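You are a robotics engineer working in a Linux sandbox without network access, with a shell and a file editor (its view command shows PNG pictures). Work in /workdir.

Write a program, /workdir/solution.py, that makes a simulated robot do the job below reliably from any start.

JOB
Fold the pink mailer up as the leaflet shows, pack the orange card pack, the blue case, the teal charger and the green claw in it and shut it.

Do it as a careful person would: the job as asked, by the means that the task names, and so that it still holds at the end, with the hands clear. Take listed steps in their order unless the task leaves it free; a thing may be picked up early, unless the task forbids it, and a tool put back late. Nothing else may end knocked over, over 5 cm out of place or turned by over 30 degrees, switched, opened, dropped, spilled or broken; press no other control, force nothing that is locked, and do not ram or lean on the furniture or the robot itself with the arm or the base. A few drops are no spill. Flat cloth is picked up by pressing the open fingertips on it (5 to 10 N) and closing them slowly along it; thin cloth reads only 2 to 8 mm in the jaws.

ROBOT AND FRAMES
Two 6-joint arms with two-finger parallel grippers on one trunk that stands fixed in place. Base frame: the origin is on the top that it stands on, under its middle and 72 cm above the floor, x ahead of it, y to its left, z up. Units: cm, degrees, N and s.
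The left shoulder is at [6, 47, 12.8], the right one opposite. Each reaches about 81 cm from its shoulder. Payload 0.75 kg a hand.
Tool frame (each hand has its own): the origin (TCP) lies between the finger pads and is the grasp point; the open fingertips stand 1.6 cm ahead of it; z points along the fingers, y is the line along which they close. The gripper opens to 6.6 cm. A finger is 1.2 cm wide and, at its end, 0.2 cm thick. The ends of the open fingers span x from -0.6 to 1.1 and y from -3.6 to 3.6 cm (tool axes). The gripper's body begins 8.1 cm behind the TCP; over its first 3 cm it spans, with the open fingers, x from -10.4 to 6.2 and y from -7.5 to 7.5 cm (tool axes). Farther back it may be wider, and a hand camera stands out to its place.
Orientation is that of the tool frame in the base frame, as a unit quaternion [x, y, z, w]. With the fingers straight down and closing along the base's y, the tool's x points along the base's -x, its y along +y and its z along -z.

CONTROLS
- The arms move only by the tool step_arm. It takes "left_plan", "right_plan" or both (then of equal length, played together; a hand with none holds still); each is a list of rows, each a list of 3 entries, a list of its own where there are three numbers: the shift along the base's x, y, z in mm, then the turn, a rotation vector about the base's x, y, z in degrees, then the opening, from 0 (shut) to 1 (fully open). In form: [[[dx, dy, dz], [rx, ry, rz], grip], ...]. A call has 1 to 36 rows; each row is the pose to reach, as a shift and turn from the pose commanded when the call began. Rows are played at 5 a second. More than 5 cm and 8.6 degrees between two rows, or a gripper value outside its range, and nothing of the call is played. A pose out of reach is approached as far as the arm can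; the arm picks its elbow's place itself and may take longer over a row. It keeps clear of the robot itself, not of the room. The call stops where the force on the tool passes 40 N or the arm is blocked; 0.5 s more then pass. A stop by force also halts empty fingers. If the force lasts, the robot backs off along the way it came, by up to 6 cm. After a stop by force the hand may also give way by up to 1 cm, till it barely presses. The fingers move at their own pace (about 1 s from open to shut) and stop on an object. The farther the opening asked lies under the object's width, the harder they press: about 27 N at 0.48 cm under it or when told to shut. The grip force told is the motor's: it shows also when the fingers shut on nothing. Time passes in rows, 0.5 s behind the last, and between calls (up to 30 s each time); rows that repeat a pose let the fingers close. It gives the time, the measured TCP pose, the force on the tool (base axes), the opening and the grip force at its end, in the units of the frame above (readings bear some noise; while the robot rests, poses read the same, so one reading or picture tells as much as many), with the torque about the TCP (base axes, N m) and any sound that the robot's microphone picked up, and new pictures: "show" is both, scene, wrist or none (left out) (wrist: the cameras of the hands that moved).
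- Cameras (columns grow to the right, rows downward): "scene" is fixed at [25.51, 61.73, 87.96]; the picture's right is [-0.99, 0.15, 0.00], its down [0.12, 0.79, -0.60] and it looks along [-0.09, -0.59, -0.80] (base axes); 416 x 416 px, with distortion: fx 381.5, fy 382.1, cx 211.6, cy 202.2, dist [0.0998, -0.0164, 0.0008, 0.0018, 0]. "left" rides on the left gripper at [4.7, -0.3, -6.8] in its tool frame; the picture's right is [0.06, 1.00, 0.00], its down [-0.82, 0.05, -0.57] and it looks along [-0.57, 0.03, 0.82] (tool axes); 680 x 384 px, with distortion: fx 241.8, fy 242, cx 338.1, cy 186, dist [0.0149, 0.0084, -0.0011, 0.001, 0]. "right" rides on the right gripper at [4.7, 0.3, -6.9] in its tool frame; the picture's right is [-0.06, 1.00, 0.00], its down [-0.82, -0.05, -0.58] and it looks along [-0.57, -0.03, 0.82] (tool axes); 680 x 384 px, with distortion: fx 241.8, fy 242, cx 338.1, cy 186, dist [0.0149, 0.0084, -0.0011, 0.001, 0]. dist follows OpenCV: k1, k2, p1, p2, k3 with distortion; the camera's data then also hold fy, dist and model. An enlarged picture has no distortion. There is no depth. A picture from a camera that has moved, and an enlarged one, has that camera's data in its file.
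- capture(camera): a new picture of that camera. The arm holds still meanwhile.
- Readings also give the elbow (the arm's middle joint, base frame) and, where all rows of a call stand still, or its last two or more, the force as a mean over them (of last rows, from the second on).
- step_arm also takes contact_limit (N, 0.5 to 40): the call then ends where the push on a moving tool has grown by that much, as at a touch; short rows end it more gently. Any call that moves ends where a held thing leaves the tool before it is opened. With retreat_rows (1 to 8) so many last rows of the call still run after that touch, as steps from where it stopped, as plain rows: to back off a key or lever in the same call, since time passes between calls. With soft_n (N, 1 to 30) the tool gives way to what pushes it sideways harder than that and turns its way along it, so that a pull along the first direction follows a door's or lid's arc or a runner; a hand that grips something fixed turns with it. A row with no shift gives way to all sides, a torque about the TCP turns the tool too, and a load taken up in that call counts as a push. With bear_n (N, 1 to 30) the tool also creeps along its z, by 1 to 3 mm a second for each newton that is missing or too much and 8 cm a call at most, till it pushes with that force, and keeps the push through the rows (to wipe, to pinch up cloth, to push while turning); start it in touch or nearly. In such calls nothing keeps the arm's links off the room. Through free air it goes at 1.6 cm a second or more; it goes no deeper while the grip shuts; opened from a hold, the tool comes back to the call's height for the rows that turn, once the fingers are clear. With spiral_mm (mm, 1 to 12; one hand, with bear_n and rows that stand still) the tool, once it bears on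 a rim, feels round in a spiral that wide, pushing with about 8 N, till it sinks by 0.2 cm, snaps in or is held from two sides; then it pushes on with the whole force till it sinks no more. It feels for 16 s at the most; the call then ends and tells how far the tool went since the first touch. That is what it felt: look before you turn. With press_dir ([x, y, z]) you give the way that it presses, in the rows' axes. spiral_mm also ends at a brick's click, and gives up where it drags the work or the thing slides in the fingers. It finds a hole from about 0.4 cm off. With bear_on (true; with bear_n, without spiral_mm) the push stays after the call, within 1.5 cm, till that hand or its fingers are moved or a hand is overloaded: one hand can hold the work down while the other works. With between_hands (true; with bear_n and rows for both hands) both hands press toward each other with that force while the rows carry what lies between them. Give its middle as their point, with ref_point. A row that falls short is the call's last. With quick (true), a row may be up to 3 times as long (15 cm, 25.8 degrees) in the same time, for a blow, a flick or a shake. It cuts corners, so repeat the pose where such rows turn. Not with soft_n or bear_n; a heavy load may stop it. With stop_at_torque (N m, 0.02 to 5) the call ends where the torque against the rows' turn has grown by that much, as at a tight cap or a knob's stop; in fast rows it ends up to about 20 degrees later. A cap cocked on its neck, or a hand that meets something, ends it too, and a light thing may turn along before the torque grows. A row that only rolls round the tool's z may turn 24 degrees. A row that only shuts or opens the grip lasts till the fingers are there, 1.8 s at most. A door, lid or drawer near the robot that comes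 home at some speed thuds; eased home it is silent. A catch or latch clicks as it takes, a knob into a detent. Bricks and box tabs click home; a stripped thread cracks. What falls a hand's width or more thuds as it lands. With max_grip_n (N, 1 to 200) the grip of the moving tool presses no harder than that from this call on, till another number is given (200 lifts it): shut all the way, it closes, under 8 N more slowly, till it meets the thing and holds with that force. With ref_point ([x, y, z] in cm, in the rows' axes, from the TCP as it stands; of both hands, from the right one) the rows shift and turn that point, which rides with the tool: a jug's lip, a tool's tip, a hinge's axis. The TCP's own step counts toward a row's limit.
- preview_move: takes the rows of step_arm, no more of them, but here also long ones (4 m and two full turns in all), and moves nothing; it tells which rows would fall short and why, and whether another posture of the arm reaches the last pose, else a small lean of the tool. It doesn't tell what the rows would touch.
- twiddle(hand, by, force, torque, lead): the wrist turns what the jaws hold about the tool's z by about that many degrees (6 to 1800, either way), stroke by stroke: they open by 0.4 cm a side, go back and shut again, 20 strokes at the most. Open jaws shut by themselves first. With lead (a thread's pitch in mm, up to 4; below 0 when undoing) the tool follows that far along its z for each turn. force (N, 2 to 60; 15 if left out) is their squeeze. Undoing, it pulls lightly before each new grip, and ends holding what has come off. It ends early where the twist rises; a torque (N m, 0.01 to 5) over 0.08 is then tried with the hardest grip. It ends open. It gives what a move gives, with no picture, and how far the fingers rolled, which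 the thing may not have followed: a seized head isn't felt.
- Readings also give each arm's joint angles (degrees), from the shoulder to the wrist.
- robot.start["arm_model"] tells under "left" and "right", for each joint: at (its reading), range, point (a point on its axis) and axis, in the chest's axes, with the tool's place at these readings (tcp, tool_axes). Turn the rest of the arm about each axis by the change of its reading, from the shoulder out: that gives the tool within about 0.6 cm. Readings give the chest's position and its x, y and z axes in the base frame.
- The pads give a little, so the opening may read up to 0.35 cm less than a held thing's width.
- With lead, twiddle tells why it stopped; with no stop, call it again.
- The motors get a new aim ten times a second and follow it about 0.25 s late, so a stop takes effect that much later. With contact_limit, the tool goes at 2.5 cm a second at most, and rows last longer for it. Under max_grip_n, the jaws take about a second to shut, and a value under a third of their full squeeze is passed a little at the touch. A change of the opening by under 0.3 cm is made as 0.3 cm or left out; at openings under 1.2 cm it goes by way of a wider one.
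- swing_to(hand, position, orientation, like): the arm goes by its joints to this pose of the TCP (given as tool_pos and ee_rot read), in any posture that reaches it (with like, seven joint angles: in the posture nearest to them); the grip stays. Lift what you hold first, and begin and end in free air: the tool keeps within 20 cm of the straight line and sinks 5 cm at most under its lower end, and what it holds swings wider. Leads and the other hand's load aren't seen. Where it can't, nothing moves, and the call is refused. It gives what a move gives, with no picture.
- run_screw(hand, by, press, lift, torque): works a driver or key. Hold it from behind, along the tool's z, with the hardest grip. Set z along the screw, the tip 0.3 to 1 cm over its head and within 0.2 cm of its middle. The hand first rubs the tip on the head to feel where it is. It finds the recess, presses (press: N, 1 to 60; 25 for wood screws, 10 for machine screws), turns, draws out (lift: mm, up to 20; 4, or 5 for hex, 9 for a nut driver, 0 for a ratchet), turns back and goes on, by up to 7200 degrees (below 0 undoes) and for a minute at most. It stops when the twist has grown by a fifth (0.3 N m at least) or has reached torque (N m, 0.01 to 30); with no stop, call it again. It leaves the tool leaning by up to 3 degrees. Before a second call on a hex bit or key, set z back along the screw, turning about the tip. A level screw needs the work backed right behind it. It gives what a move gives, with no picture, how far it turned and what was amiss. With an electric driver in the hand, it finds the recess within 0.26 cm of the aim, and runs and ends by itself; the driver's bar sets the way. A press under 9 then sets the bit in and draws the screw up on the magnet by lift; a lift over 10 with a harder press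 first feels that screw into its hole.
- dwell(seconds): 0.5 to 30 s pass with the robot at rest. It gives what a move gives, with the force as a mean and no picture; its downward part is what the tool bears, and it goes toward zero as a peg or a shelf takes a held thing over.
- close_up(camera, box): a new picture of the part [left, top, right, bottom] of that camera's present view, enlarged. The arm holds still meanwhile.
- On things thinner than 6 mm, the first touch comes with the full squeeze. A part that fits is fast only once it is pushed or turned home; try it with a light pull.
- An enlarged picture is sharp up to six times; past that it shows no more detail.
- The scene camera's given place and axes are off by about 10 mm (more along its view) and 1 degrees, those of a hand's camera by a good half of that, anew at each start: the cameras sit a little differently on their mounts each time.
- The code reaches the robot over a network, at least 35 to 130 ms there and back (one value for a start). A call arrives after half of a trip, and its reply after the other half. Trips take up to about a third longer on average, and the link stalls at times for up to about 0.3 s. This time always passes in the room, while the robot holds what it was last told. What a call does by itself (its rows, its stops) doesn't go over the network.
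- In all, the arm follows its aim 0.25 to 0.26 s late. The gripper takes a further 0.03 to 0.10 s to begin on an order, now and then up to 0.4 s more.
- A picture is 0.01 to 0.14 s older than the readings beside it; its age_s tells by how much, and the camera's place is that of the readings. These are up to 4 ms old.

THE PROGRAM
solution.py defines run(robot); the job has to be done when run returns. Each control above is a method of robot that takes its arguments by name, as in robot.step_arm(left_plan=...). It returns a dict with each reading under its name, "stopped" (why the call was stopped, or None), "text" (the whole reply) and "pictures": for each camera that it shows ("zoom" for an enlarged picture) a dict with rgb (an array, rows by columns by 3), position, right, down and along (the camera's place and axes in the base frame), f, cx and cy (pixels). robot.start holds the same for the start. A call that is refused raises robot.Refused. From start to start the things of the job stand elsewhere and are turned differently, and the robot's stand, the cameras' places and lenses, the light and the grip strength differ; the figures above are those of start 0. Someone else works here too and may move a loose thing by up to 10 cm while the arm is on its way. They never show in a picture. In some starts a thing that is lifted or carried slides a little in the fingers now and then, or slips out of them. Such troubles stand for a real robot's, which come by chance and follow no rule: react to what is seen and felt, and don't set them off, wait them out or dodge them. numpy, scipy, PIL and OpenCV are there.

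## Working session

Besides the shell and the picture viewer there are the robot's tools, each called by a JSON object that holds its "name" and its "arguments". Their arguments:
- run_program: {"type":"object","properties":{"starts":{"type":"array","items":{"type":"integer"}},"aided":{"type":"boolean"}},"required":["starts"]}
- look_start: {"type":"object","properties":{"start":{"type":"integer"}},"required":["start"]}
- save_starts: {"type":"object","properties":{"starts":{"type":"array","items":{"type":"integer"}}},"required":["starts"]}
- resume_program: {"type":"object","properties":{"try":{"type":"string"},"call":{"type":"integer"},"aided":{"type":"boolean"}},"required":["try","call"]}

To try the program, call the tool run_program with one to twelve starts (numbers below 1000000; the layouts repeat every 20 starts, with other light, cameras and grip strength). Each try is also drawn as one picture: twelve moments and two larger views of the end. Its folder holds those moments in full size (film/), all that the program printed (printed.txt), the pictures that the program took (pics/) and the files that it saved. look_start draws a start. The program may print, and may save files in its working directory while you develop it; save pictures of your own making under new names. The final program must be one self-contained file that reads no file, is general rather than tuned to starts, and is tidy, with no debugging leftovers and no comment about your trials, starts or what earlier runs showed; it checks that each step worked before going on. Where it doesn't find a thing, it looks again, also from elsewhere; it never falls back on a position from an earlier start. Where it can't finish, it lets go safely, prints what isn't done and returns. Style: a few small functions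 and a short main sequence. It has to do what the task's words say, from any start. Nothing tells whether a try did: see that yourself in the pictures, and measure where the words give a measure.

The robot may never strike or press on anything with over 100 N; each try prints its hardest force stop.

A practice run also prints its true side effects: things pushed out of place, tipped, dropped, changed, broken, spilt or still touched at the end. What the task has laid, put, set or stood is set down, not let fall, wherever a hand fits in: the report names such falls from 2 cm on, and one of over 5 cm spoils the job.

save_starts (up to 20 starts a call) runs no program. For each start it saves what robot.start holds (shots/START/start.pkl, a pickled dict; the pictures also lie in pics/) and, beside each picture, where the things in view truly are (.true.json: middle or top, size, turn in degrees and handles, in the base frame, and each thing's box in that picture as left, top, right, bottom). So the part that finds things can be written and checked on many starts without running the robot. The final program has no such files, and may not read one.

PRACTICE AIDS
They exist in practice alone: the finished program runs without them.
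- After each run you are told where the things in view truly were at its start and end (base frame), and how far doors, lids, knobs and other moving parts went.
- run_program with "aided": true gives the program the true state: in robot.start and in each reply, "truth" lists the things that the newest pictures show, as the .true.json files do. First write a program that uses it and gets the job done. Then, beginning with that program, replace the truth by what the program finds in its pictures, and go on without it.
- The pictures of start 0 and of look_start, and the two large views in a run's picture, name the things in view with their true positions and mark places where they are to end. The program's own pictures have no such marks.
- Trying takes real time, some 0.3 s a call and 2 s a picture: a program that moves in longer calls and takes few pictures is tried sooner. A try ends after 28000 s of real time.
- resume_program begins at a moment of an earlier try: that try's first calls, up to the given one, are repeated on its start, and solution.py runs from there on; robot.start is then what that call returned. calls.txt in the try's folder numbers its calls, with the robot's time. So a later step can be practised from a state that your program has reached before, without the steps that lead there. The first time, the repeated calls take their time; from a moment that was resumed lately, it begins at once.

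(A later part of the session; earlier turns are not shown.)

{"name": "run_program", "arguments": {"starts": [8], "aided": true}}

```text
start 8: the program ran to its end; ended at 0 s after 10 calls; force stops 0; side effects: none; picture: runs/003_start8/film.png
truly, at the start (base frame, cm): pink mailer middle [22.7, -2.4, 0.2], turned 111.0 degrees; orange card pack middle [7.5, 32.5, 1.6], turned 94.0 degrees; pink mailer inside top [22.3, -2.6, 0.3], turned 111.0 degrees; blue case middle [16.1, 32.9, 1.6], turned 84.0 degrees; teal charger middle [30.9, 32.7, 1.7], turned 170.0 degrees; green claw middle [23.5, 32.0, 2.4], turned 98.0 degrees; small work board middle [19.0, 32.5, 0.3], turned 90.0 degrees; pink mailer left inner wall middle [30.2, -21.9, 0.2], turned to 0.0 degrees (shut 90.0, open 0.0); pink mailer right front ear middle [26.9, 13.6, 0.2], turned to -0.0 degrees (shut 90.0, open 0.0); pink mailer left wall top middle [29.0, -18.7, 0.2], turned to 0.0 degrees (shut 90.0, open 0.0); pink mailer right inner wall middle [15.2, 17.1, 0.2], turned to 0.0 degrees (shut 90.0, open 0.0); pink mailer right wall top middle [16.4, 13.9, 0.2], turned to 0.0 degrees (shut 90.0, open 0.0); pink mailer left outer wall middle [27.8, -15.5, 0.2], turned to 0.0 degrees (shut 90.0, open 0.0); pink mailer right outer wall middle [17.7, 10.6, 0.2], turned to 0.0 degrees (shut 90.0, open 0.0); pink mailer left back ear middle [18.5, -18.5, 0.2], turned to 0.0 degrees (shut 90.0, open 0.0); pink mailer left front ear middle [36.6, -11.5, 0.2], turned to -0.0 degrees (shut 90.0, open 0.0)
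truly, at the end (base frame, cm): pink mailer middle [22.7, -2.4, 0.2], turned 111.0 degrees; orange card pack middle [7.5, 32.5, 1.6], turned 94.0 degrees; pink mailer inside top [22.3, -2.6, 0.3], turned 111.0 degrees; blue case middle [16.1, 32.9, 1.6], turned 84.0 degrees; teal charger middle [30.9, 32.7, 1.7], turned 170.0 degrees; green claw middle [23.5, 32.0, 2.4], turned 98.0 degrees; small work board middle [19.0, 32.5, 0.3], turned 90.0 degrees; pink mailer left inner wall middle [30.2, -21.9, 0.2], turned to 0.0 degrees (shut 90.0, open 0.0); pink mailer right front ear middle [26.9, 13.6, 0.2], turned to -0.0 degrees (shut 90.0, open 0.0); pink mailer left wall top middle [29.0, -18.7, 0.2], turned to 0.0 degrees (shut 90.0, open 0.0); pink mailer right inner wall middle [15.2, 17.1, 0.2], turned to 0.0 degrees (shut 90.0, open 0.0); pink mailer right wall top middle [16.4, 13.9, 0.2], turned to 0.0 degrees (shut 90.0, open 0.0); pink mailer left outer wall middle [27.8, -15.5, 0.2], turned to 0.0 degrees (shut 90.0, open 0.0); pink mailer right outer wall middle [17.7, 10.6, 0.2], turned to 0.0 degrees (shut 90.0, open 0.0); pink mailer left back ear middle [18.5, -18.5, 0.2], turned to 0.0 degrees (shut 90.0, open 0.0); pink mailer left front ear middle [36.6, -11.5, 0.2], turned to -0.0 degrees (shut 90.0, open 0.0)
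truly, parts that move: pink mailer left inner wall turns from 90 (shut) to 0 (open) degrees: 0 at the start, 0 to 0 on the way, 0 at the end; pink mailer right front ear turns from 90 (shut) to 0 (open) degrees: -0 at the start, -0 to -0 on the way, -0 at the end; pink mailer left wall top turns from 90 (shut) to 0 (open) degrees: 0 at the start, 0 to 0 on the way, 0 at the end; pink mailer right inner wall turns from 90 (shut) to 0 (open) degrees: 0 at the start, 0 to 0 on the way, 0 at the end; pink mailer right wall top turns from 90 (shut) to 0 (open) degrees: 0 at the start, 0 to 0 on the way, 0 at the end; pink mailer left outer wall turns from 90 (shut) to 0 (open) degrees: 0 at the start, 0 to 0 on the way, 0 at the end; pink mailer right outer wall turns from 90 (shut) to 0 (open) degrees: 0 at the start, 0 to 0 on the way, 0 at the end; pink mailer left back ear turns from 90 (shut) to 0 (open) degrees: 0 at the start, 0 to 0 on the way, 0 at the end
 0.4838, -0.7485]), 'f': 3211.3, 'cx': 1257.0, 'cy': 962.4, 'age_s': 0.094, 'rgb': (416, 416, 3)}
6.00 times; it has an f, cx and cy of its own {'position': array([ 87.34, -62.84, 110.28]), 'right': array([0.7295, 0.684 , 0.    ]), 'down': array([ 0.512 , -0.546 , -0.6631]), 'along': array([-0.4536,  0.4838, -0.7485]), 'f': 3199.9, 'cx': 959.9, 'cy': 1021.3, 'age_s': 0.068, 'rgb': (416, 416, 3)}
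6.00 times; it has an f, cx and cy of its own {'position': array([ 87.34, -62.84, 110.28]), 'right': array([0.7295, 0.684 , 0.    ]), 'down': array([ 0.512 , -0.546 , -0.6631]), 'along': array([-0.4536,  0.4838, -0.7485]), 'f': 3196.2, 'cx': 1255.0, 'cy': 606.5, 'age_s': 0.061, 'rgb': (416, 416, 3)}
5.98 times; it has an f, cx and cy of its own {'position': array([ 87.34, -62.84, 110.28]), 'right': array([0.7295, 0.684 , 0.    ]), 'down': array([ 0.512 , -0.546 , -0.6631]), 'along': array([-0.4536,  0.4838, -0.7485]), 'f': 3188.6, 'cx': 1078.3, 'cy': 429.1, 'age_s': 0.091, 'rgb': (416, 416, 3)}
5.98 times; it has an f, cx and cy of its own {'position': array([ 87.34, -62.84, 110.28]), 'right': array([0.7295, 0.684 , 0.    ]), 'down': array([ 0.512 , -0.546 , -0.6631]), 'along': array([-0.4536,  0.4838, -0.7485]), 'f': 3188.6, 'cx': 841.9, 'cy': 666.7, 'age_s': 0.074, 'rgb': (416, 416, 3)}
2.09 times; it has an f, cx and cy of its own {'position': array([ 87.34, -62.84, 110.28]), 'right': array([0.7295, 0.684 , 0.    ]), 'down': array([ 0.512 , -0.546 , -0.6631]), 'along': array([-0.4536,  0.4838, -0.7485]), 'f': 1113.9, 'cx': 294.1, 'cy': 150.5, 'age_s': 0.057, 'rgb': (416, 416, 3)}
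4.17 times; it has an f, cx and cy of its own {'position': array([ 87.34, -62.84, 110.28]), 'right': array([0.7295, 0.684 , 0.    ]), 'down': array([ 0.512 , -0.546 , -0.6631]), 'along': array([-0.4536,  0.4838, -0.7485]), 'f': 2222.4, 'cx': 380.8, 'cy': -73.0, 'age_s': 0.107, 'rgb': (416, 416, 3)}
4.17 times; it has an f, cx and cy of its own {'position': array([ 87.34, -62.84, 110.28]), 'right': array([0.7295, 0.684 , 0.    ]), 'down': array([ 0.512 , -0.546 , -0.6631]), 'along': array([-0.4536,  0.4838, -0.7485]), 'f': 2224.2, 'cx': 588.3, 'cy': 175.5, 'age_s': 0.09, 'rgb': (416, 416, 3)}
4.17 times; it has an f, cx and cy of its own {'position': array([ 87.34, -62.84, 110.28]), 'right': array([0.7295, 0.684 , 0.    ]), 'down': array([ 0.512 , -0.546 , -0.6631]), 'along': array([-0.4536,  0.4838, -0.7485]), 'f': 2220.6, 'cx': 173.2, 'cy': 217.1, 'age_s': 0.063, 'rgb': (416, 416, 3)}
```

```bash
cd /workdir; ls -R runs/003_start8; head -1 runs/003_start8/printed.txt; cat > mont.py <<'EOF'
import sys
from PIL import Image
def mont(files,out,cols=3,scale=1.0):
    ims=[Image.open(f).convert('RGB') for f in files]
    ims=[i.resize((int(i.width*scale),int(i.height*scale)),Image.LANCZOS) for i in ims]
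    w=max(i.width for i in ims);h=max(i.height for i in ims)
    rows=(len(ims)+cols-1)//cols
    W=Image.new('RGB',(w*cols,h*rows))
    for k,i in enumerate(ims): W.paste(i,(w*(k%cols),h*(k//cols)))
    W.save(out)
if __name__=='__main__':
    mont(sys.argv[4:],sys.argv[1],int(sys.argv[2]),float(sys.argv[3]))
EOF
python3 mont.py v/a.png 3 1.5 $(ls runs/003_start8/pics/*zoom*.png | head -6); python3 mont.py v/b.png 2 1.5 $(ls runs/003_start8/pics/*zoom*.png | tail -4)
```

```text
runs/003_start8:
calls.txt
film
film.png
pics
printed.txt
solution.py

runs/003_start8/film:
00_0s.png
01_0s.png
02_0s.png
03_0s.png
04_0s.png
05_0s.png
06_0s.png
07_0s.png
08_0s.png
09_0s.png
10_0s.png
11_0s.png

runs/003_start8/pics:
000_left.json
000_left.png
000_right.json
000_right.png
000_scene.json
000_scene.png
001_zoom.json
001_zoom.png
002_zoom.json
002_zoom.png
003_zoom.json
003_zoom.png
004_zoom.json
004_zoom.png
005_zoom.json
005_zoom.png
006_zoom.json
006_zoom.png
007_zoom.json
007_zoom.png
008_zoom.json
008_zoom.png
009_zoom.json
009_zoom.png
010_zoom.json
010_zoom.png
['Refused', 'start']
```

View /workdir/v/a.png

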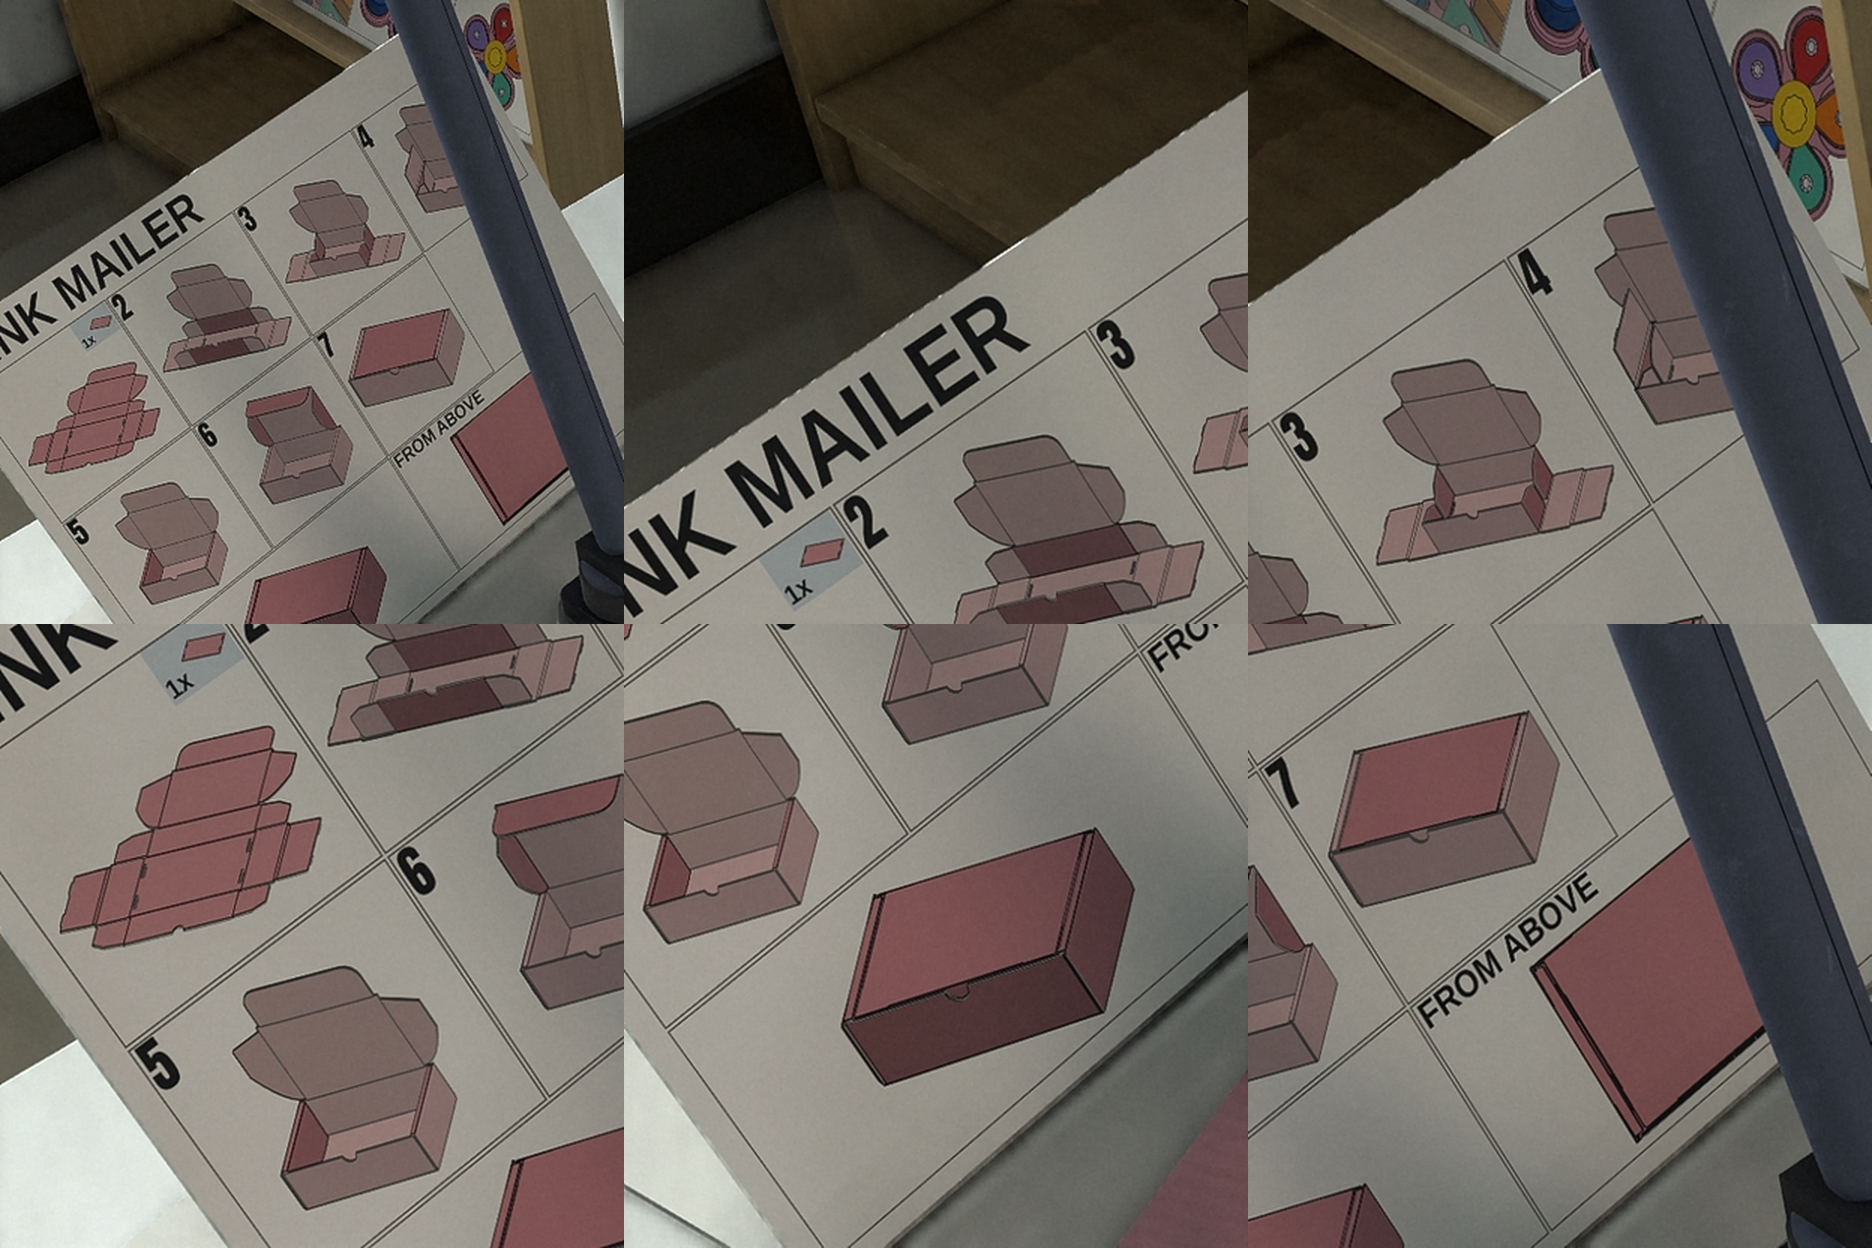

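View /workdir/v/b.png

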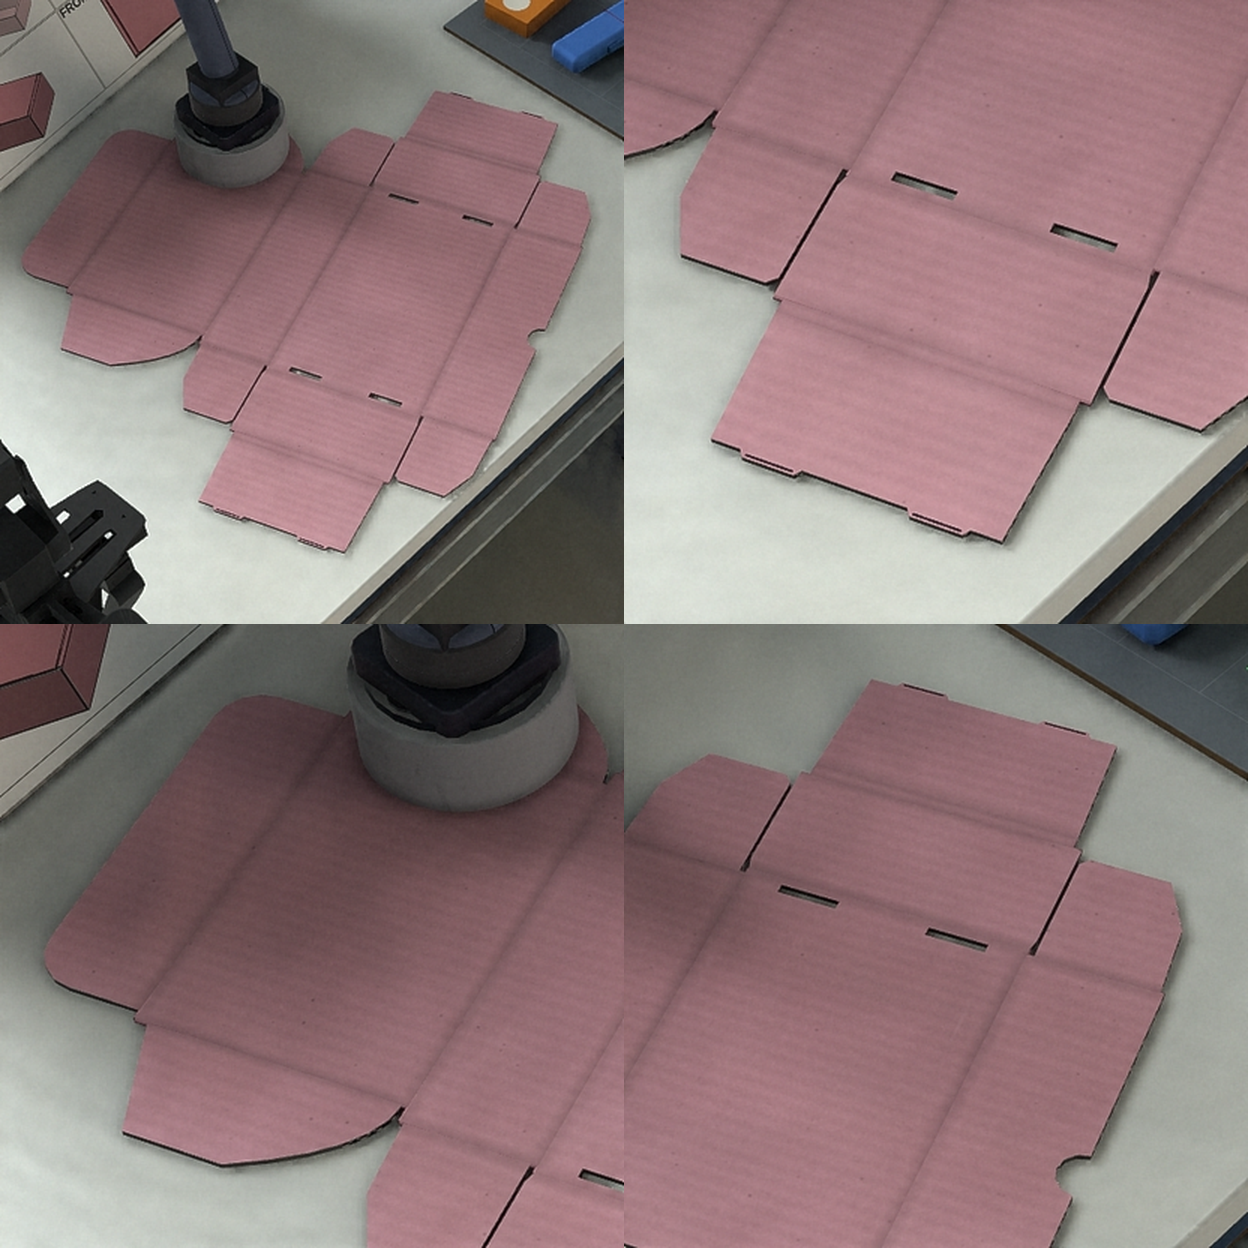

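```bash
cd /workdir; cat runs/003_start8/calls.txt | head -3; cat > solution.py <<'EOF'
import numpy as np, json, pickle
def run(robot):
    T={}
    out=[]
    for x in range(60,280,55):
        for y in range(140,310,55):
            r = robot.close_up(camera='scene', box=[x,y,x+70,y+70])
            for t in r.get('truth', []): T[t['name']]=t
            out.append(r)
    pickle.dump(out,open('out.pkl','wb'))
    json.dump(T,open('T.json','w'))
EOF
```

```text
1 0.0 s close_up
2 0.1 s close_up
3 0.1 s close_up
```

{"name": "run_program", "arguments": {"starts": [8], "aided": true}}

```text
start 8: the program ran to its end; ended at 1 s after 16 calls; force stops 0; side effects: none; picture: runs/004_start8/film.png
truly, at the start (base frame, cm): pink mailer middle [22.7, -2.4, 0.2], turned 111.0 degrees; orange card pack middle [7.5, 32.5, 1.6], turned 94.0 degrees; pink mailer inside top [22.3, -2.6, 0.3], turned 111.0 degrees; blue case middle [16.1, 32.9, 1.6], turned 84.0 degrees; teal charger middle [30.9, 32.7, 1.7], turned 170.0 degrees; green claw middle [23.5, 32.0, 2.4], turned 98.0 degrees; small work board middle [19.0, 32.5, 0.3], turned 90.0 degrees; pink mailer left inner wall middle [30.2, -21.9, 0.2], turned to 0.0 degrees (shut 90.0, open 0.0); pink mailer right front ear middle [26.9, 13.6, 0.2], turned to -0.0 degrees (shut 90.0, open 0.0); pink mailer left wall top middle [29.0, -18.7, 0.2], turned to 0.0 degrees (shut 90.0, open 0.0); pink mailer right inner wall middle [15.2, 17.1, 0.2], turned to 0.0 degrees (shut 90.0, open 0.0); pink mailer right wall top middle [16.4, 13.9, 0.2], turned to 0.0 degrees (shut 90.0, open 0.0); pink mailer left outer wall middle [27.8, -15.5, 0.2], turned to 0.0 degrees (shut 90.0, open 0.0); pink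 mailer right outer wall middle [17.7, 10.6, 0.2], turned to 0.0 degrees (shut 90.0, open 0.0); pink mailer left back ear middle [18.5, -18.5, 0.2], turned to 0.0 degrees (shut 90.0, open 0.0); pink mailer left front ear middle [36.6, -11.5, 0.2], turned to -0.0 degrees (shut 90.0, open 0.0)
truly, at the end (base frame, cm): pink mailer middle [22.7, -2.4, 0.2], turned 111.0 degrees; orange card pack middle [7.5, 32.5, 1.6], turned 94.0 degrees; pink mailer inside top [22.3, -2.6, 0.3], turned 111.0 degrees; blue case middle [16.1, 32.9, 1.6], turned 84.0 degrees; teal charger middle [30.9, 32.7, 1.7], turned 170.0 degrees; green claw middle [23.5, 32.0, 2.4], turned 98.0 degrees; small work board middle [19.0, 32.5, 0.3], turned 90.0 degrees; pink mailer left inner wall middle [30.2, -21.9, 0.2], turned to 0.0 degrees (shut 90.0, open 0.0); pink mailer right front ear middle [26.9, 13.6, 0.2], turned to -0.0 degrees (shut 90.0, open 0.0); pink mailer left wall top middle [29.0, -18.7, 0.2], turned to 0.0 degrees (shut 90.0, open 0.0); pink mailer right inner wall middle [15.2, 17.1, 0.2], turned to 0.0 degrees (shut 90.0, open 0.0); pink mailer right wall top middle [16.4, 13.9, 0.2], turned to 0.0 degrees (shut 90.0, open 0.0); pink mailer left outer wall middle [27.8, -15.5, 0.2], turned to 0.0 degrees (shut 90.0, open 0.0); pink mailer right outer wall middle [17.7, 10.6, 0.2], turned to 0.0 degrees (shut 90.0, open 0.0); pink mailer left back ear middle [18.5, -18.5, 0.2], turned to 0.0 degrees (shut 90.0, open 0.0); pink mailer left front ear middle [36.6, -11.5, 0.2], turned to -0.0 degrees (shut 90.0, open 0.0)
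truly, parts that move: pink mailer left inner wall turns from 90 (shut) to 0 (open) degrees: 0 at the start, 0 to 0 on the way, 0 at the end; pink mailer right front ear turns from 90 (shut) to 0 (open) degrees: -0 at the start, -0 to -0 on the way, -0 at the end; pink mailer left wall top turns from 90 (shut) to 0 (open) degrees: 0 at the start, 0 to 0 on the way, 0 at the end; pink mailer right inner wall turns from 90 (shut) to 0 (open) degrees: 0 at the start, 0 to 0 on the way, 0 at the end; pink mailer right wall top turns from 90 (shut) to 0 (open) degrees: 0 at the start, 0 to 0 on the way, 0 at the end; pink mailer left outer wall turns from 90 (shut) to 0 (open) degrees: 0 at the start, 0 to 0 on the way, 0 at the end; pink mailer right outer wall turns from 90 (shut) to 0 (open) degrees: 0 at the start, 0 to 0 on the way, 0 at the end; pink mailer left back ear turns from 90 (shut) to 0 (open) degrees: 0 at the start, 0 to 0 on the way, 0 at the end
```

```bash
cd /workdir; ls runs/004_start8; python3 -c "
import json,numpy as np,pickle
T=json.load(open('runs/004_start8/T.json'))
m=T['pink mailer'];c=np.array(m['centre']);a=np.radians(m['yaw'])
R=np.array([[np.cos(a),np.sin(a),0],[-np.sin(a),np.cos(a),0],[0,0,1]])
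for n,t in T.items():
    if 'pivot' in t: print(n[12:],'c',(R@(t['centre']-c)).round(2),'p',(R@(t['pivot']-c)).round(2),'ax',(R@t['axis']).round(2),[ (R@(h-c)).round(2) for h in t.get('handles',[])],t['shut_open'])
    else: print(n)
o=pickle.load(open('runs/004_start8/out.pkl','rb'))
print([len(r['truth']) for r in o], o[0].keys())
"
```

```text
T.json
calls.txt
film
film.png
out.pkl
pics
printed.txt
solution.py
pink mailer
orange card pack
pink mailer inside
blue case
teal charger
green claw
small work board
left inner wall c [-2.089e+01 -1.000e-02  0.000e+00] p [-17.79  -0.03   0.  ] ax [-0.  1.  0.] [array([-23.27,  -0.07,   0.  ])] [90.0, 0.0]
right front ear c [13.43 -9.65  0.  ] p [10.48 -9.81  0.  ] ax [ 0. -1.  0.] [array([15.95, -9.23,  0.  ])] [90.0, 0.0]
left wall top c [-17.48  -0.04   0.  ] p [-17.16  -0.05   0.  ] ax [-0.  1.  0.] [] [90.0, 0.0]
right inner wall c [2.089e+01 1.000e-02 0.000e+00] p [17.79  0.03  0.  ] ax [ 0. -1.  0.] [array([23.18,  0.1 ,  0.  ])] [90.0, 0.0]
right wall top c [17.48  0.04  0.  ] p [17.07  0.09  0.  ] ax [ 0. -1.  0.] [] [90.0, 0.0]
left outer wall c [-14.06  -0.07   0.  ] p [-10.83  -0.02   0.  ] ax [-0.  1.  0.] [] [90.0, 0.0]
right outer wall c [1.393e+01 1.000e-02 0.000e+00] p [10.83  0.02  0.  ] ax [ 0. -1.  0.] [] [90.0, 0.0]
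left back ear c [-13.53   9.69   0.  ] p [-10.57   9.84   0.  ] ax [-0.  1.  0.] [array([-15.95,   9.23,   0.  ])] [90.0, 0.0]
left front ear c [-13.48  -9.72   0.  ] p [-10.54  -9.88   0.  ] ax [-0.  1.  0.] [array([-15.99,  -9.29,   0.  ])] [90.0, 0.0]
[16, 16, 16, 16, 16, 16, 16, 16, 16, 16, 16, 16, 16, 16, 16, 16] dict_keys(['stopped', 'text', '5.97 times; it has an f, cx and cy of its own', 'truth', 'pictures'])
```

View /workdir/runs/004_start8/film.png

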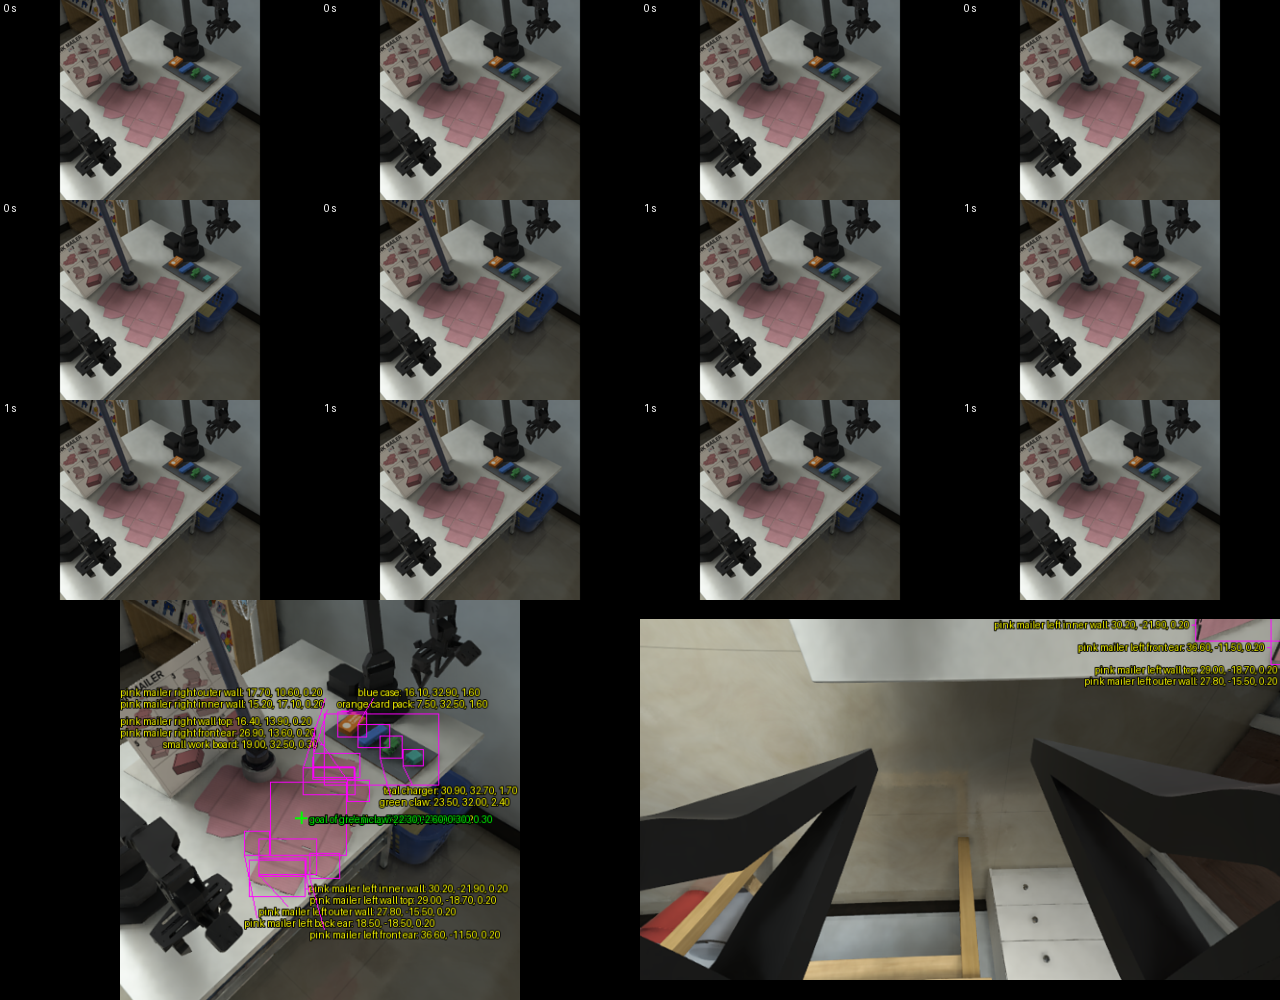

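```bash
cd /workdir; cat > rect.py <<'EOF'
import pickle,numpy as np,cv2
o=pickle.load(open('runs/004_start8/out.pkl','rb'))
c=np.array([22.7,-2.4,0.3]);a=np.radians(111)
R=np.array([[np.cos(a),-np.sin(a),0],[np.sin(a),np.cos(a),0],[0,0,1]])
S=25
xs=np.arange(-30,30,1/S);ys=np.arange(40,-18,-1/S)
X,Y=np.meshgrid(xs,ys)
P=np.stack([X,Y,0*X],-1)@R.T+c
acc=np.zeros(X.shape+(3,));w=np.zeros(X.shape)
for r in o:
    p=r['pictures']['zoom']
    d=P-p['position'];z=d@p['along'];u=d@p['right']/z*p['f']+p['cx'];v=d@p['down']/z*p['f']+p['cy']
    im=cv2.remap(p['rgb'],u.astype('f4'),v.astype('f4'),cv2.INTER_CUBIC)
    ww=np.clip(np.minimum(np.minimum(u,415-u),np.minimum(v,415-v))-3,0,None)**4
    acc+=im*ww[...,None];w+=ww
im=(acc/np.maximum(w,1e-9)[...,None]).astype('u1')
cv2.imwrite('v/rect0.png',im[...,::-1])
for x in range(-30,30,5):
    for y in range(-15,41,5):
        cv2.drawMarker(im,(int((x+30)*S),int((40-y)*S)),(0,0,255),0,8)
cv2.imwrite('v/rect.png',im[...,::-1])
EOF
python3 rect.py
```

```text
(no output)
```

View /workdir/v/rect.png

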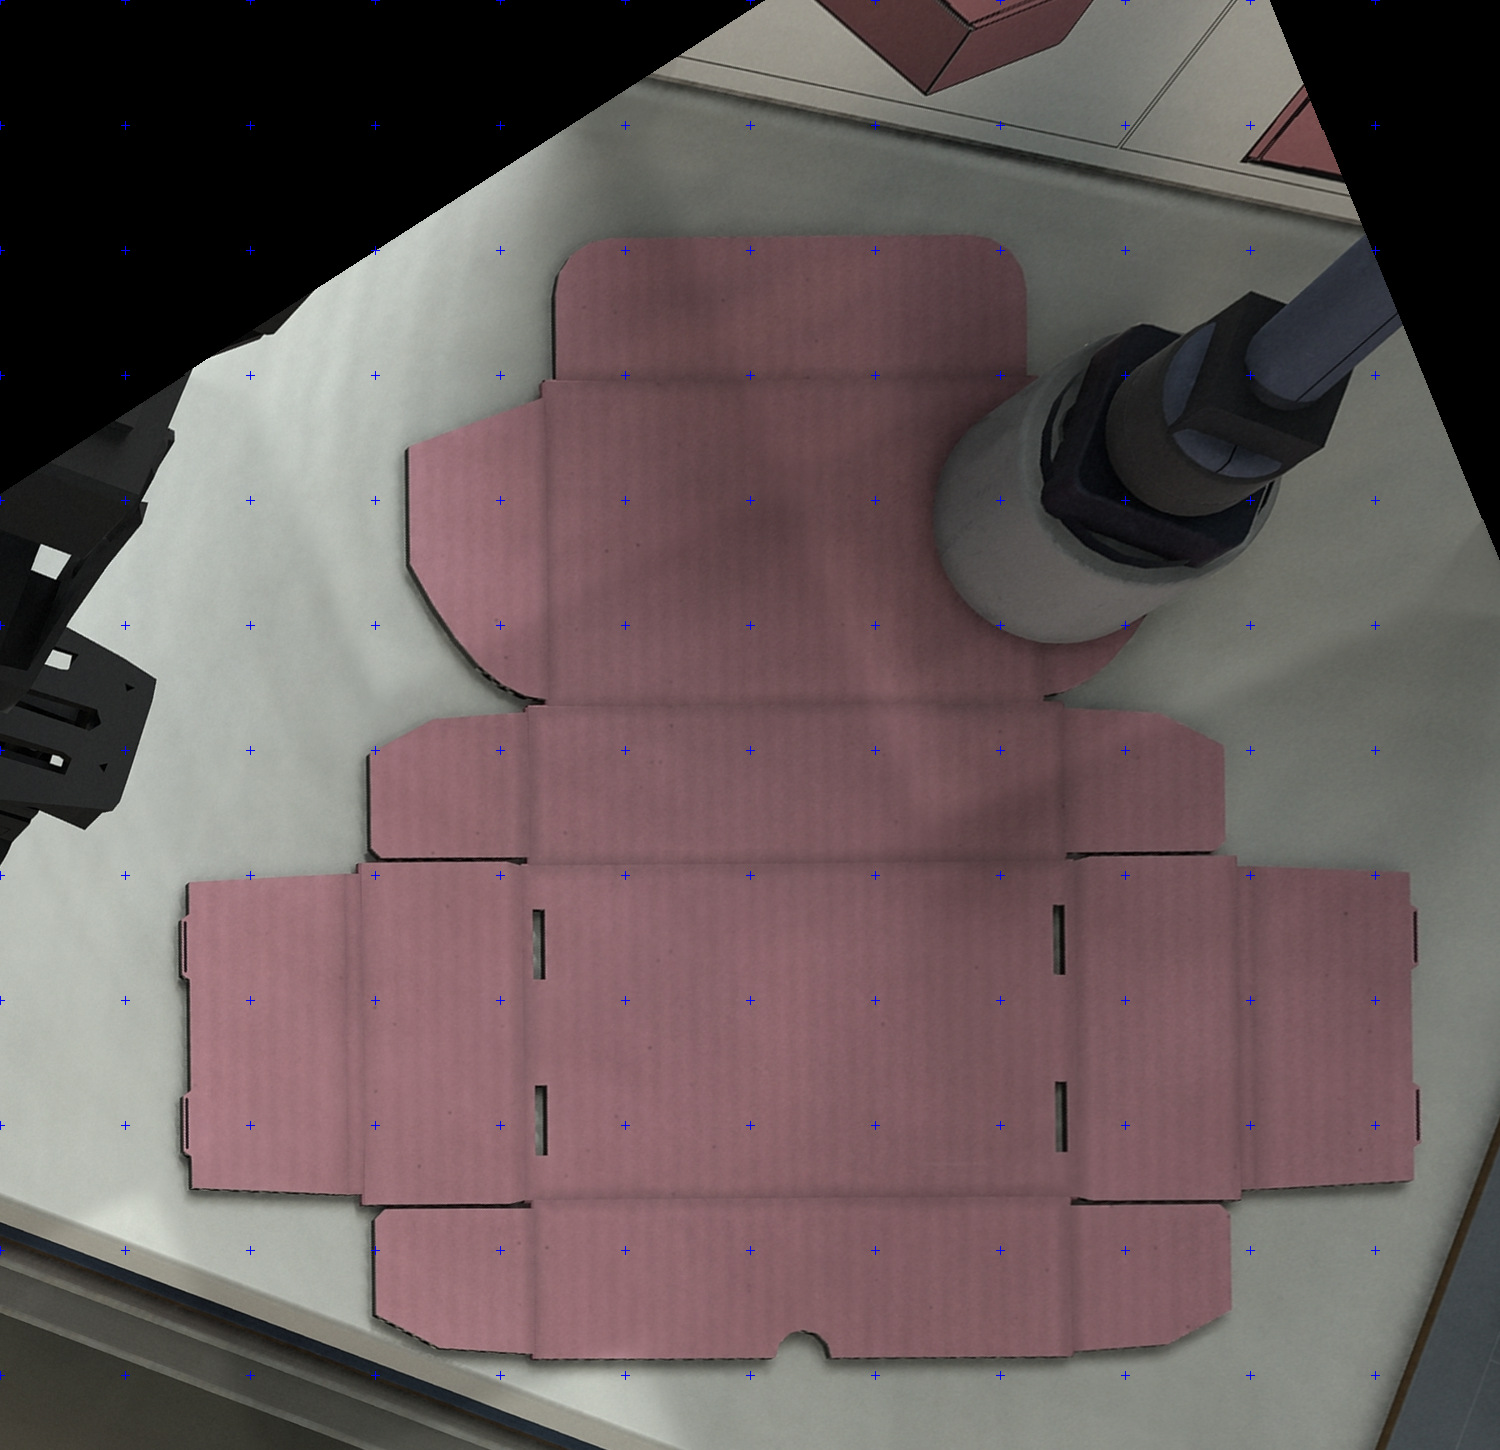

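```bash
cd /workdir
cat > lib0.py <<'EOF'
import numpy as np, pickle, time
from scipy.spatial.transform import Rotation as Rot, Slerp
LOG=[]
def unit(v):
    v=np.asarray(v,float); return v/np.linalg.norm(v)
def frame(z,x):
    z=unit(z); x=np.asarray(x,float); x=unit(x-z*(x@z)); return Rot.from_matrix(np.stack([x,np.cross(z,x),z],1))
TIP=np.array([0,0,1.6])
class Bot:
    def __init__(s,robot):
        s.r=robot; s.last=robot.start
        if 'left_tool_pos' not in s.last: s.last=robot.dwell(seconds=0.5)
        s.cmd={h:[np.array(s.last[h+'_tool_pos']),Rot.from_quat(s.last[h+'_ee_rot']),min(1,s.last[h+'_finger_gap']/6.59)] for h in('left','right')}
        s.truth={t['name']:t for t in robot.start.get('truth',[])}
    def note(s,r,tag=''):
        if 'left_tool_pos' in r: s.last=r
        for t in r.get('truth',[]): s.truth[t['name']]=t
        LOG.append(dict({k:v for k,v in r.items() if k!='pictures'},tag=tag,cmd={h:(c[0].copy(),c[1].as_quat(),c[2]) for h,c in s.cmd.items()}))
        return r
    def tip(s,h):
        return np.array(s.last[h+'_tool_pos'])+Rot.from_quat(s.last[h+'_ee_rot']).apply(TIP)
    def ctip(s,h):
        return s.cmd[h][0]+s.cmd[h][1].apply(TIP)
    def go(s,left=None,right=None,v=3.0,w=8.0,tag='',**kw):
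        """waypoints: (tip position, rotation, grip); None keeps"""
        plans={h:p for h,p in(('left',left),('right',right)) if p is not None}
        plans={h:([p] if isinstance(p,tuple) else p) for h,p in plans.items()}
        n=max(len(p) for p in plans.values())
        cur={h:(s.ctip(h),s.cmd[h][1],s.cmd[h][2]) for h in plans}
        rows={h:[] for h in plans}
        for i in range(n):
            nxt={};k=1
            for h,p in plans.items():
                q=p[min(i,len(p)-1)]
                q=tuple(c if a is None else a for a,c in zip(q,cur[h]));q=(np.array(q[0],float),)+q[1:]
                nxt[h]=q
                k=max(k,int(np.ceil(np.linalg.norm(q[0]-cur[h][0])/v)),int(np.ceil(np.degrees((q[1]*cur[h][1].inv()).magnitude())/w)))
            for h in plans:
                a,b=cur[h],nxt[h];rv=(b[1]*a[1].inv()).as_rotvec()
                for j in range(1,k+1):
                    R=Rot.from_rotvec(rv*j/k)*a[1]
                    rows[h].append([a[0]+(b[0]-a[0])*j/k-R.apply(TIP),R,b[2]])
            cur=nxt
        N=len(next(iter(rows.values())))
        for i in range(0,N,36):
            args={h+'_plan':[[((p-s.cmd[h][0])*10).tolist(),(R*s.cmd[h][1].inv()).as_rotvec(degrees=True).tolist(),float(g)] for p,R,g in rr[i:i+36]] for h,rr in rows.items()}
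            r=s.r.step_arm(**args,**kw)
            for h,rr in rows.items():
                s.cmd[h]=list(rr[i:i+36][-1])
                if r['stopped']: s.cmd[h][:2]=np.array(r[h+'_tool_pos']),Rot.from_quat(r[h+'_ee_rot'])
            s.note(r,tag)
            if r['stopped']: break
        return r
    def look(s,c='scene',tag=''):
        return s.note(s.r.capture(camera=c),tag)
    def zoom(s,P,size,tag=''):
        if not hasattr(s,'cam'): s.cam=s.r.start.get('pictures',{}).get('scene') or s.look()['pictures']['scene']
        p=s.cam;d=np.array(P)-p['position'];z=d@p['along'];u=d@p['right']/z*p['f']+p['cx'];v=d@p['down']/z*p['f']+p['cy'];h=size/2/z*p['f']
        u=np.clip(u,h,416-h);v=np.clip(v,h,416-h)
        return s.note(s.r.close_up(camera='scene',box=[int(u-h),int(v-h),int(u-h)+int(2*h),int(v-h)+int(2*h)]),tag)
    def boxframe(s):
        m=s.truth['pink mailer'];a=s.truth['pink mailer right outer wall']['pivot'];b=s.truth['pink mailer left outer wall']['pivot']
        R=Rot.from_euler('z',np.arctan2(a[1]-b[1],a[0]-b[0]));c=np.array(m['centre'][:2]+[0])
        return (lambda x,y,z:c+R.apply([x,y,z])),(lambda x,y,z:R.apply([x,y,z]))
def run(robot):
    b=Bot(robot)
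    try: main(b)
    finally: pickle.dump(LOG,open('log.pkl','wb'))
EOF
cat > e1.py <<'EOF'
def main(b):
    P,D=b.boxframe()
    RL=frame(D(-.3,0,-1),D(1,0,0)); RR=frame(D(1,0,-1),D(-1,0,-1))
    b.go(left=(P(5,0,15),RL,0),right=(P(-27,0,15),RR,0),tag='above')
    b.go(left=(P(5,0,3),RL,0),right=(P(-27,0,3),RR,0),tag='low')
    b.zoom(P(-29,0,5),22); b.zoom(P(6,0,8),22); b.look('left'); b.look('right')
    for z in (2,1,0.5,0,-.5,-1):
        b.go(left=(P(5,0,z),RL,0),right=(P(-27,0,max(z,0)),RR,0),v=.5,tag='z%g'%z)
    b.zoom(P(-26,0,2),15)
    for x in (-25,-24,-23.5,-23):
        b.go(right=(P(x,0,0),RR,0),v=.5,tag='x%g'%x)
    b.zoom(P(-24,0,2),15)
    for a in (5,10,20,40,60,80,100):
        t=np.radians(a);r=12 if a<15 else 10
        b.go(right=(P(-10.8-r*np.cos(t),0,r*np.sin(t)),RR,0),v=.7,tag='a%g'%a)
        b.zoom(P(-14,0,4),35)
    b.go(right=(P(-27,0,15),RR,0),tag='off')
    b.zoom(P(-14,0,4),35)
    b.note(b.r.dwell(seconds=10),'dwell')
    b.zoom(P(-14,0,4),35)
EOF
cat lib0.py e1.py > solution.py
```

```text
(no output)
```

{"name": "run_program", "arguments": {"starts": [10], "aided": true}}

```text
start 10: the program ran to its end; ended at 37 s after 36 calls; force stops 0; side effects: odds mailer is still touched; picture: runs/005_start10/film.png
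truly, at the start (base frame, cm): pink mailer middle [20.0, -2.3, 0.2], turned 107.0 degrees; orange card pack middle [7.5, 32.5, 1.6], turned 94.0 degrees; pink mailer inside top [19.6, -2.4, 0.3], turned 107.0 degrees; blue case middle [16.1, 32.9, 1.6], turned 84.0 degrees; teal charger middle [30.9, 32.7, 1.7], turned 170.0 degrees; green claw middle [23.5, 32.0, 2.4], turned 98.0 degrees; small work board middle [19.0, 32.5, 0.3], turned 90.0 degrees; pink mailer left inner wall middle [26.0, -22.3, 0.2], turned to 0.0 degrees (shut 90.0, open 0.0); pink mailer left wall top middle [25.0, -19.0, 0.2], turned to 0.0 degrees (shut 90.0, open 0.0); pink mailer right inner wall middle [13.9, 17.7, 0.2], turned to 0.0 degrees (shut 90.0, open 0.0); pink mailer left outer wall middle [24.0, -15.7, 0.2], turned to 0.0 degrees (shut 90.0, open 0.0); pink mailer right front ear middle [25.3, 13.4, 0.2], turned to -0.0 degrees (shut 90.0, open 0.0); pink mailer left front ear middle [33.1, -12.4, 0.2], turned to -0.0 degrees (shut 90.0, open 0.0); pink mailer right wall top middle [14.9, 14.4, 0.2], turned to 0.0 degrees (shut 90.0, open 0.0); pink mailer left back ear middle [14.6, -18.0, 0.2], turned to 0.0 degrees (shut 90.0, open 0.0); pink mailer right outer wall middle [15.9, 11.1, 0.2], turned to 0.0 degrees (shut 90.0, open 0.0)
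truly, at the end (base frame, cm): pink mailer middle [20.1, -2.9, 0.2], turned 107.0 degrees; orange card pack middle [7.5, 32.5, 1.6], turned 94.0 degrees; pink mailer inside top [19.7, -3.0, 0.3], turned 107.0 degrees; blue case middle [16.1, 32.9, 1.6], turned 84.0 degrees; teal charger middle [30.9, 32.7, 1.7], turned 170.0 degrees; green claw middle [23.5, 32.0, 2.4], turned 98.0 degrees; pink mailer right outer wall middle [16.1, 10.5, 0.2], turned to 0.0 degrees (shut 90.0, open 0.0); pink mailer back wall middle [10.7, -5.7, 0.2], turned to 0.0 degrees (shut 90.0, open 0.0); pink mailer front wall middle [29.4, -0.1, 0.2], turned to 0.1 degrees (shut 90.0, open 0.0); pink mailer right wall top middle [15.1, 13.8, 0.2], turned to -0.0 degrees (shut 90.0, open 0.0); pink mailer right back ear middle [6.9, 7.2, 0.2], turned to 0.0 degrees (shut 90.0, open 0.0); pink mailer right front ear middle [25.5, 12.8, 0.2], turned to 0.0 degrees (shut 90.0, open 0.0); pink mailer right inner wall middle [14.1, 17.1, 0.2], turned to -0.0 degrees (shut 90.0, open 0.0); pink mailer left inner wall middle [26.1, -23.0, 0.2], turned to -0.0 degrees (shut 90.0, open 0.0); pink mailer left wall top middle [25.1, -19.7, 0.2], turned to -0.0 degrees (shut 90.0, open 0.0); pink mailer left outer wall middle [24.1, -16.3, 0.2], turned to 0.0 degrees (shut 90.0, open 0.0)
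truly, parts that move: pink mailer left inner wall turns from 90 (shut) to 0 (open) degrees: 0 at the start, 0 to 0 on the way, -0 at the end; pink mailer left wall top turns from 90 (shut) to 0 (open) degrees: 0 at the start, 0 to 0 on the way, -0 at the end; pink mailer right inner wall turns from 90 (shut) to 0 (open) degrees: 0 at the start, 0 to 0 on the way, -0 at the end; pink mailer left outer wall turns from 90 (shut) to 0 (open) degrees: 0 at the start, 0 to 0.1 on the way, 0 at the end; pink mailer right front ear turns from 90 (shut) to 0 (open) degrees: -0 at the start, -0 to -0 on the way, 0 at the end; pink mailer left front ear turns from 90 (shut) to 0 (open) degrees: -0 at the start, -0 to -0 on the way, -0 at the end; pink mailer right wall top turns from 90 (shut) to 0 (open) degrees: 0 at the start, 0 to 0 on the way, -0 at the end; pink mailer left back ear turns from 90 (shut) to 0 (open) degrees: 0 at the start, 0 to 0.2 on the way, 0.2 at the end
```

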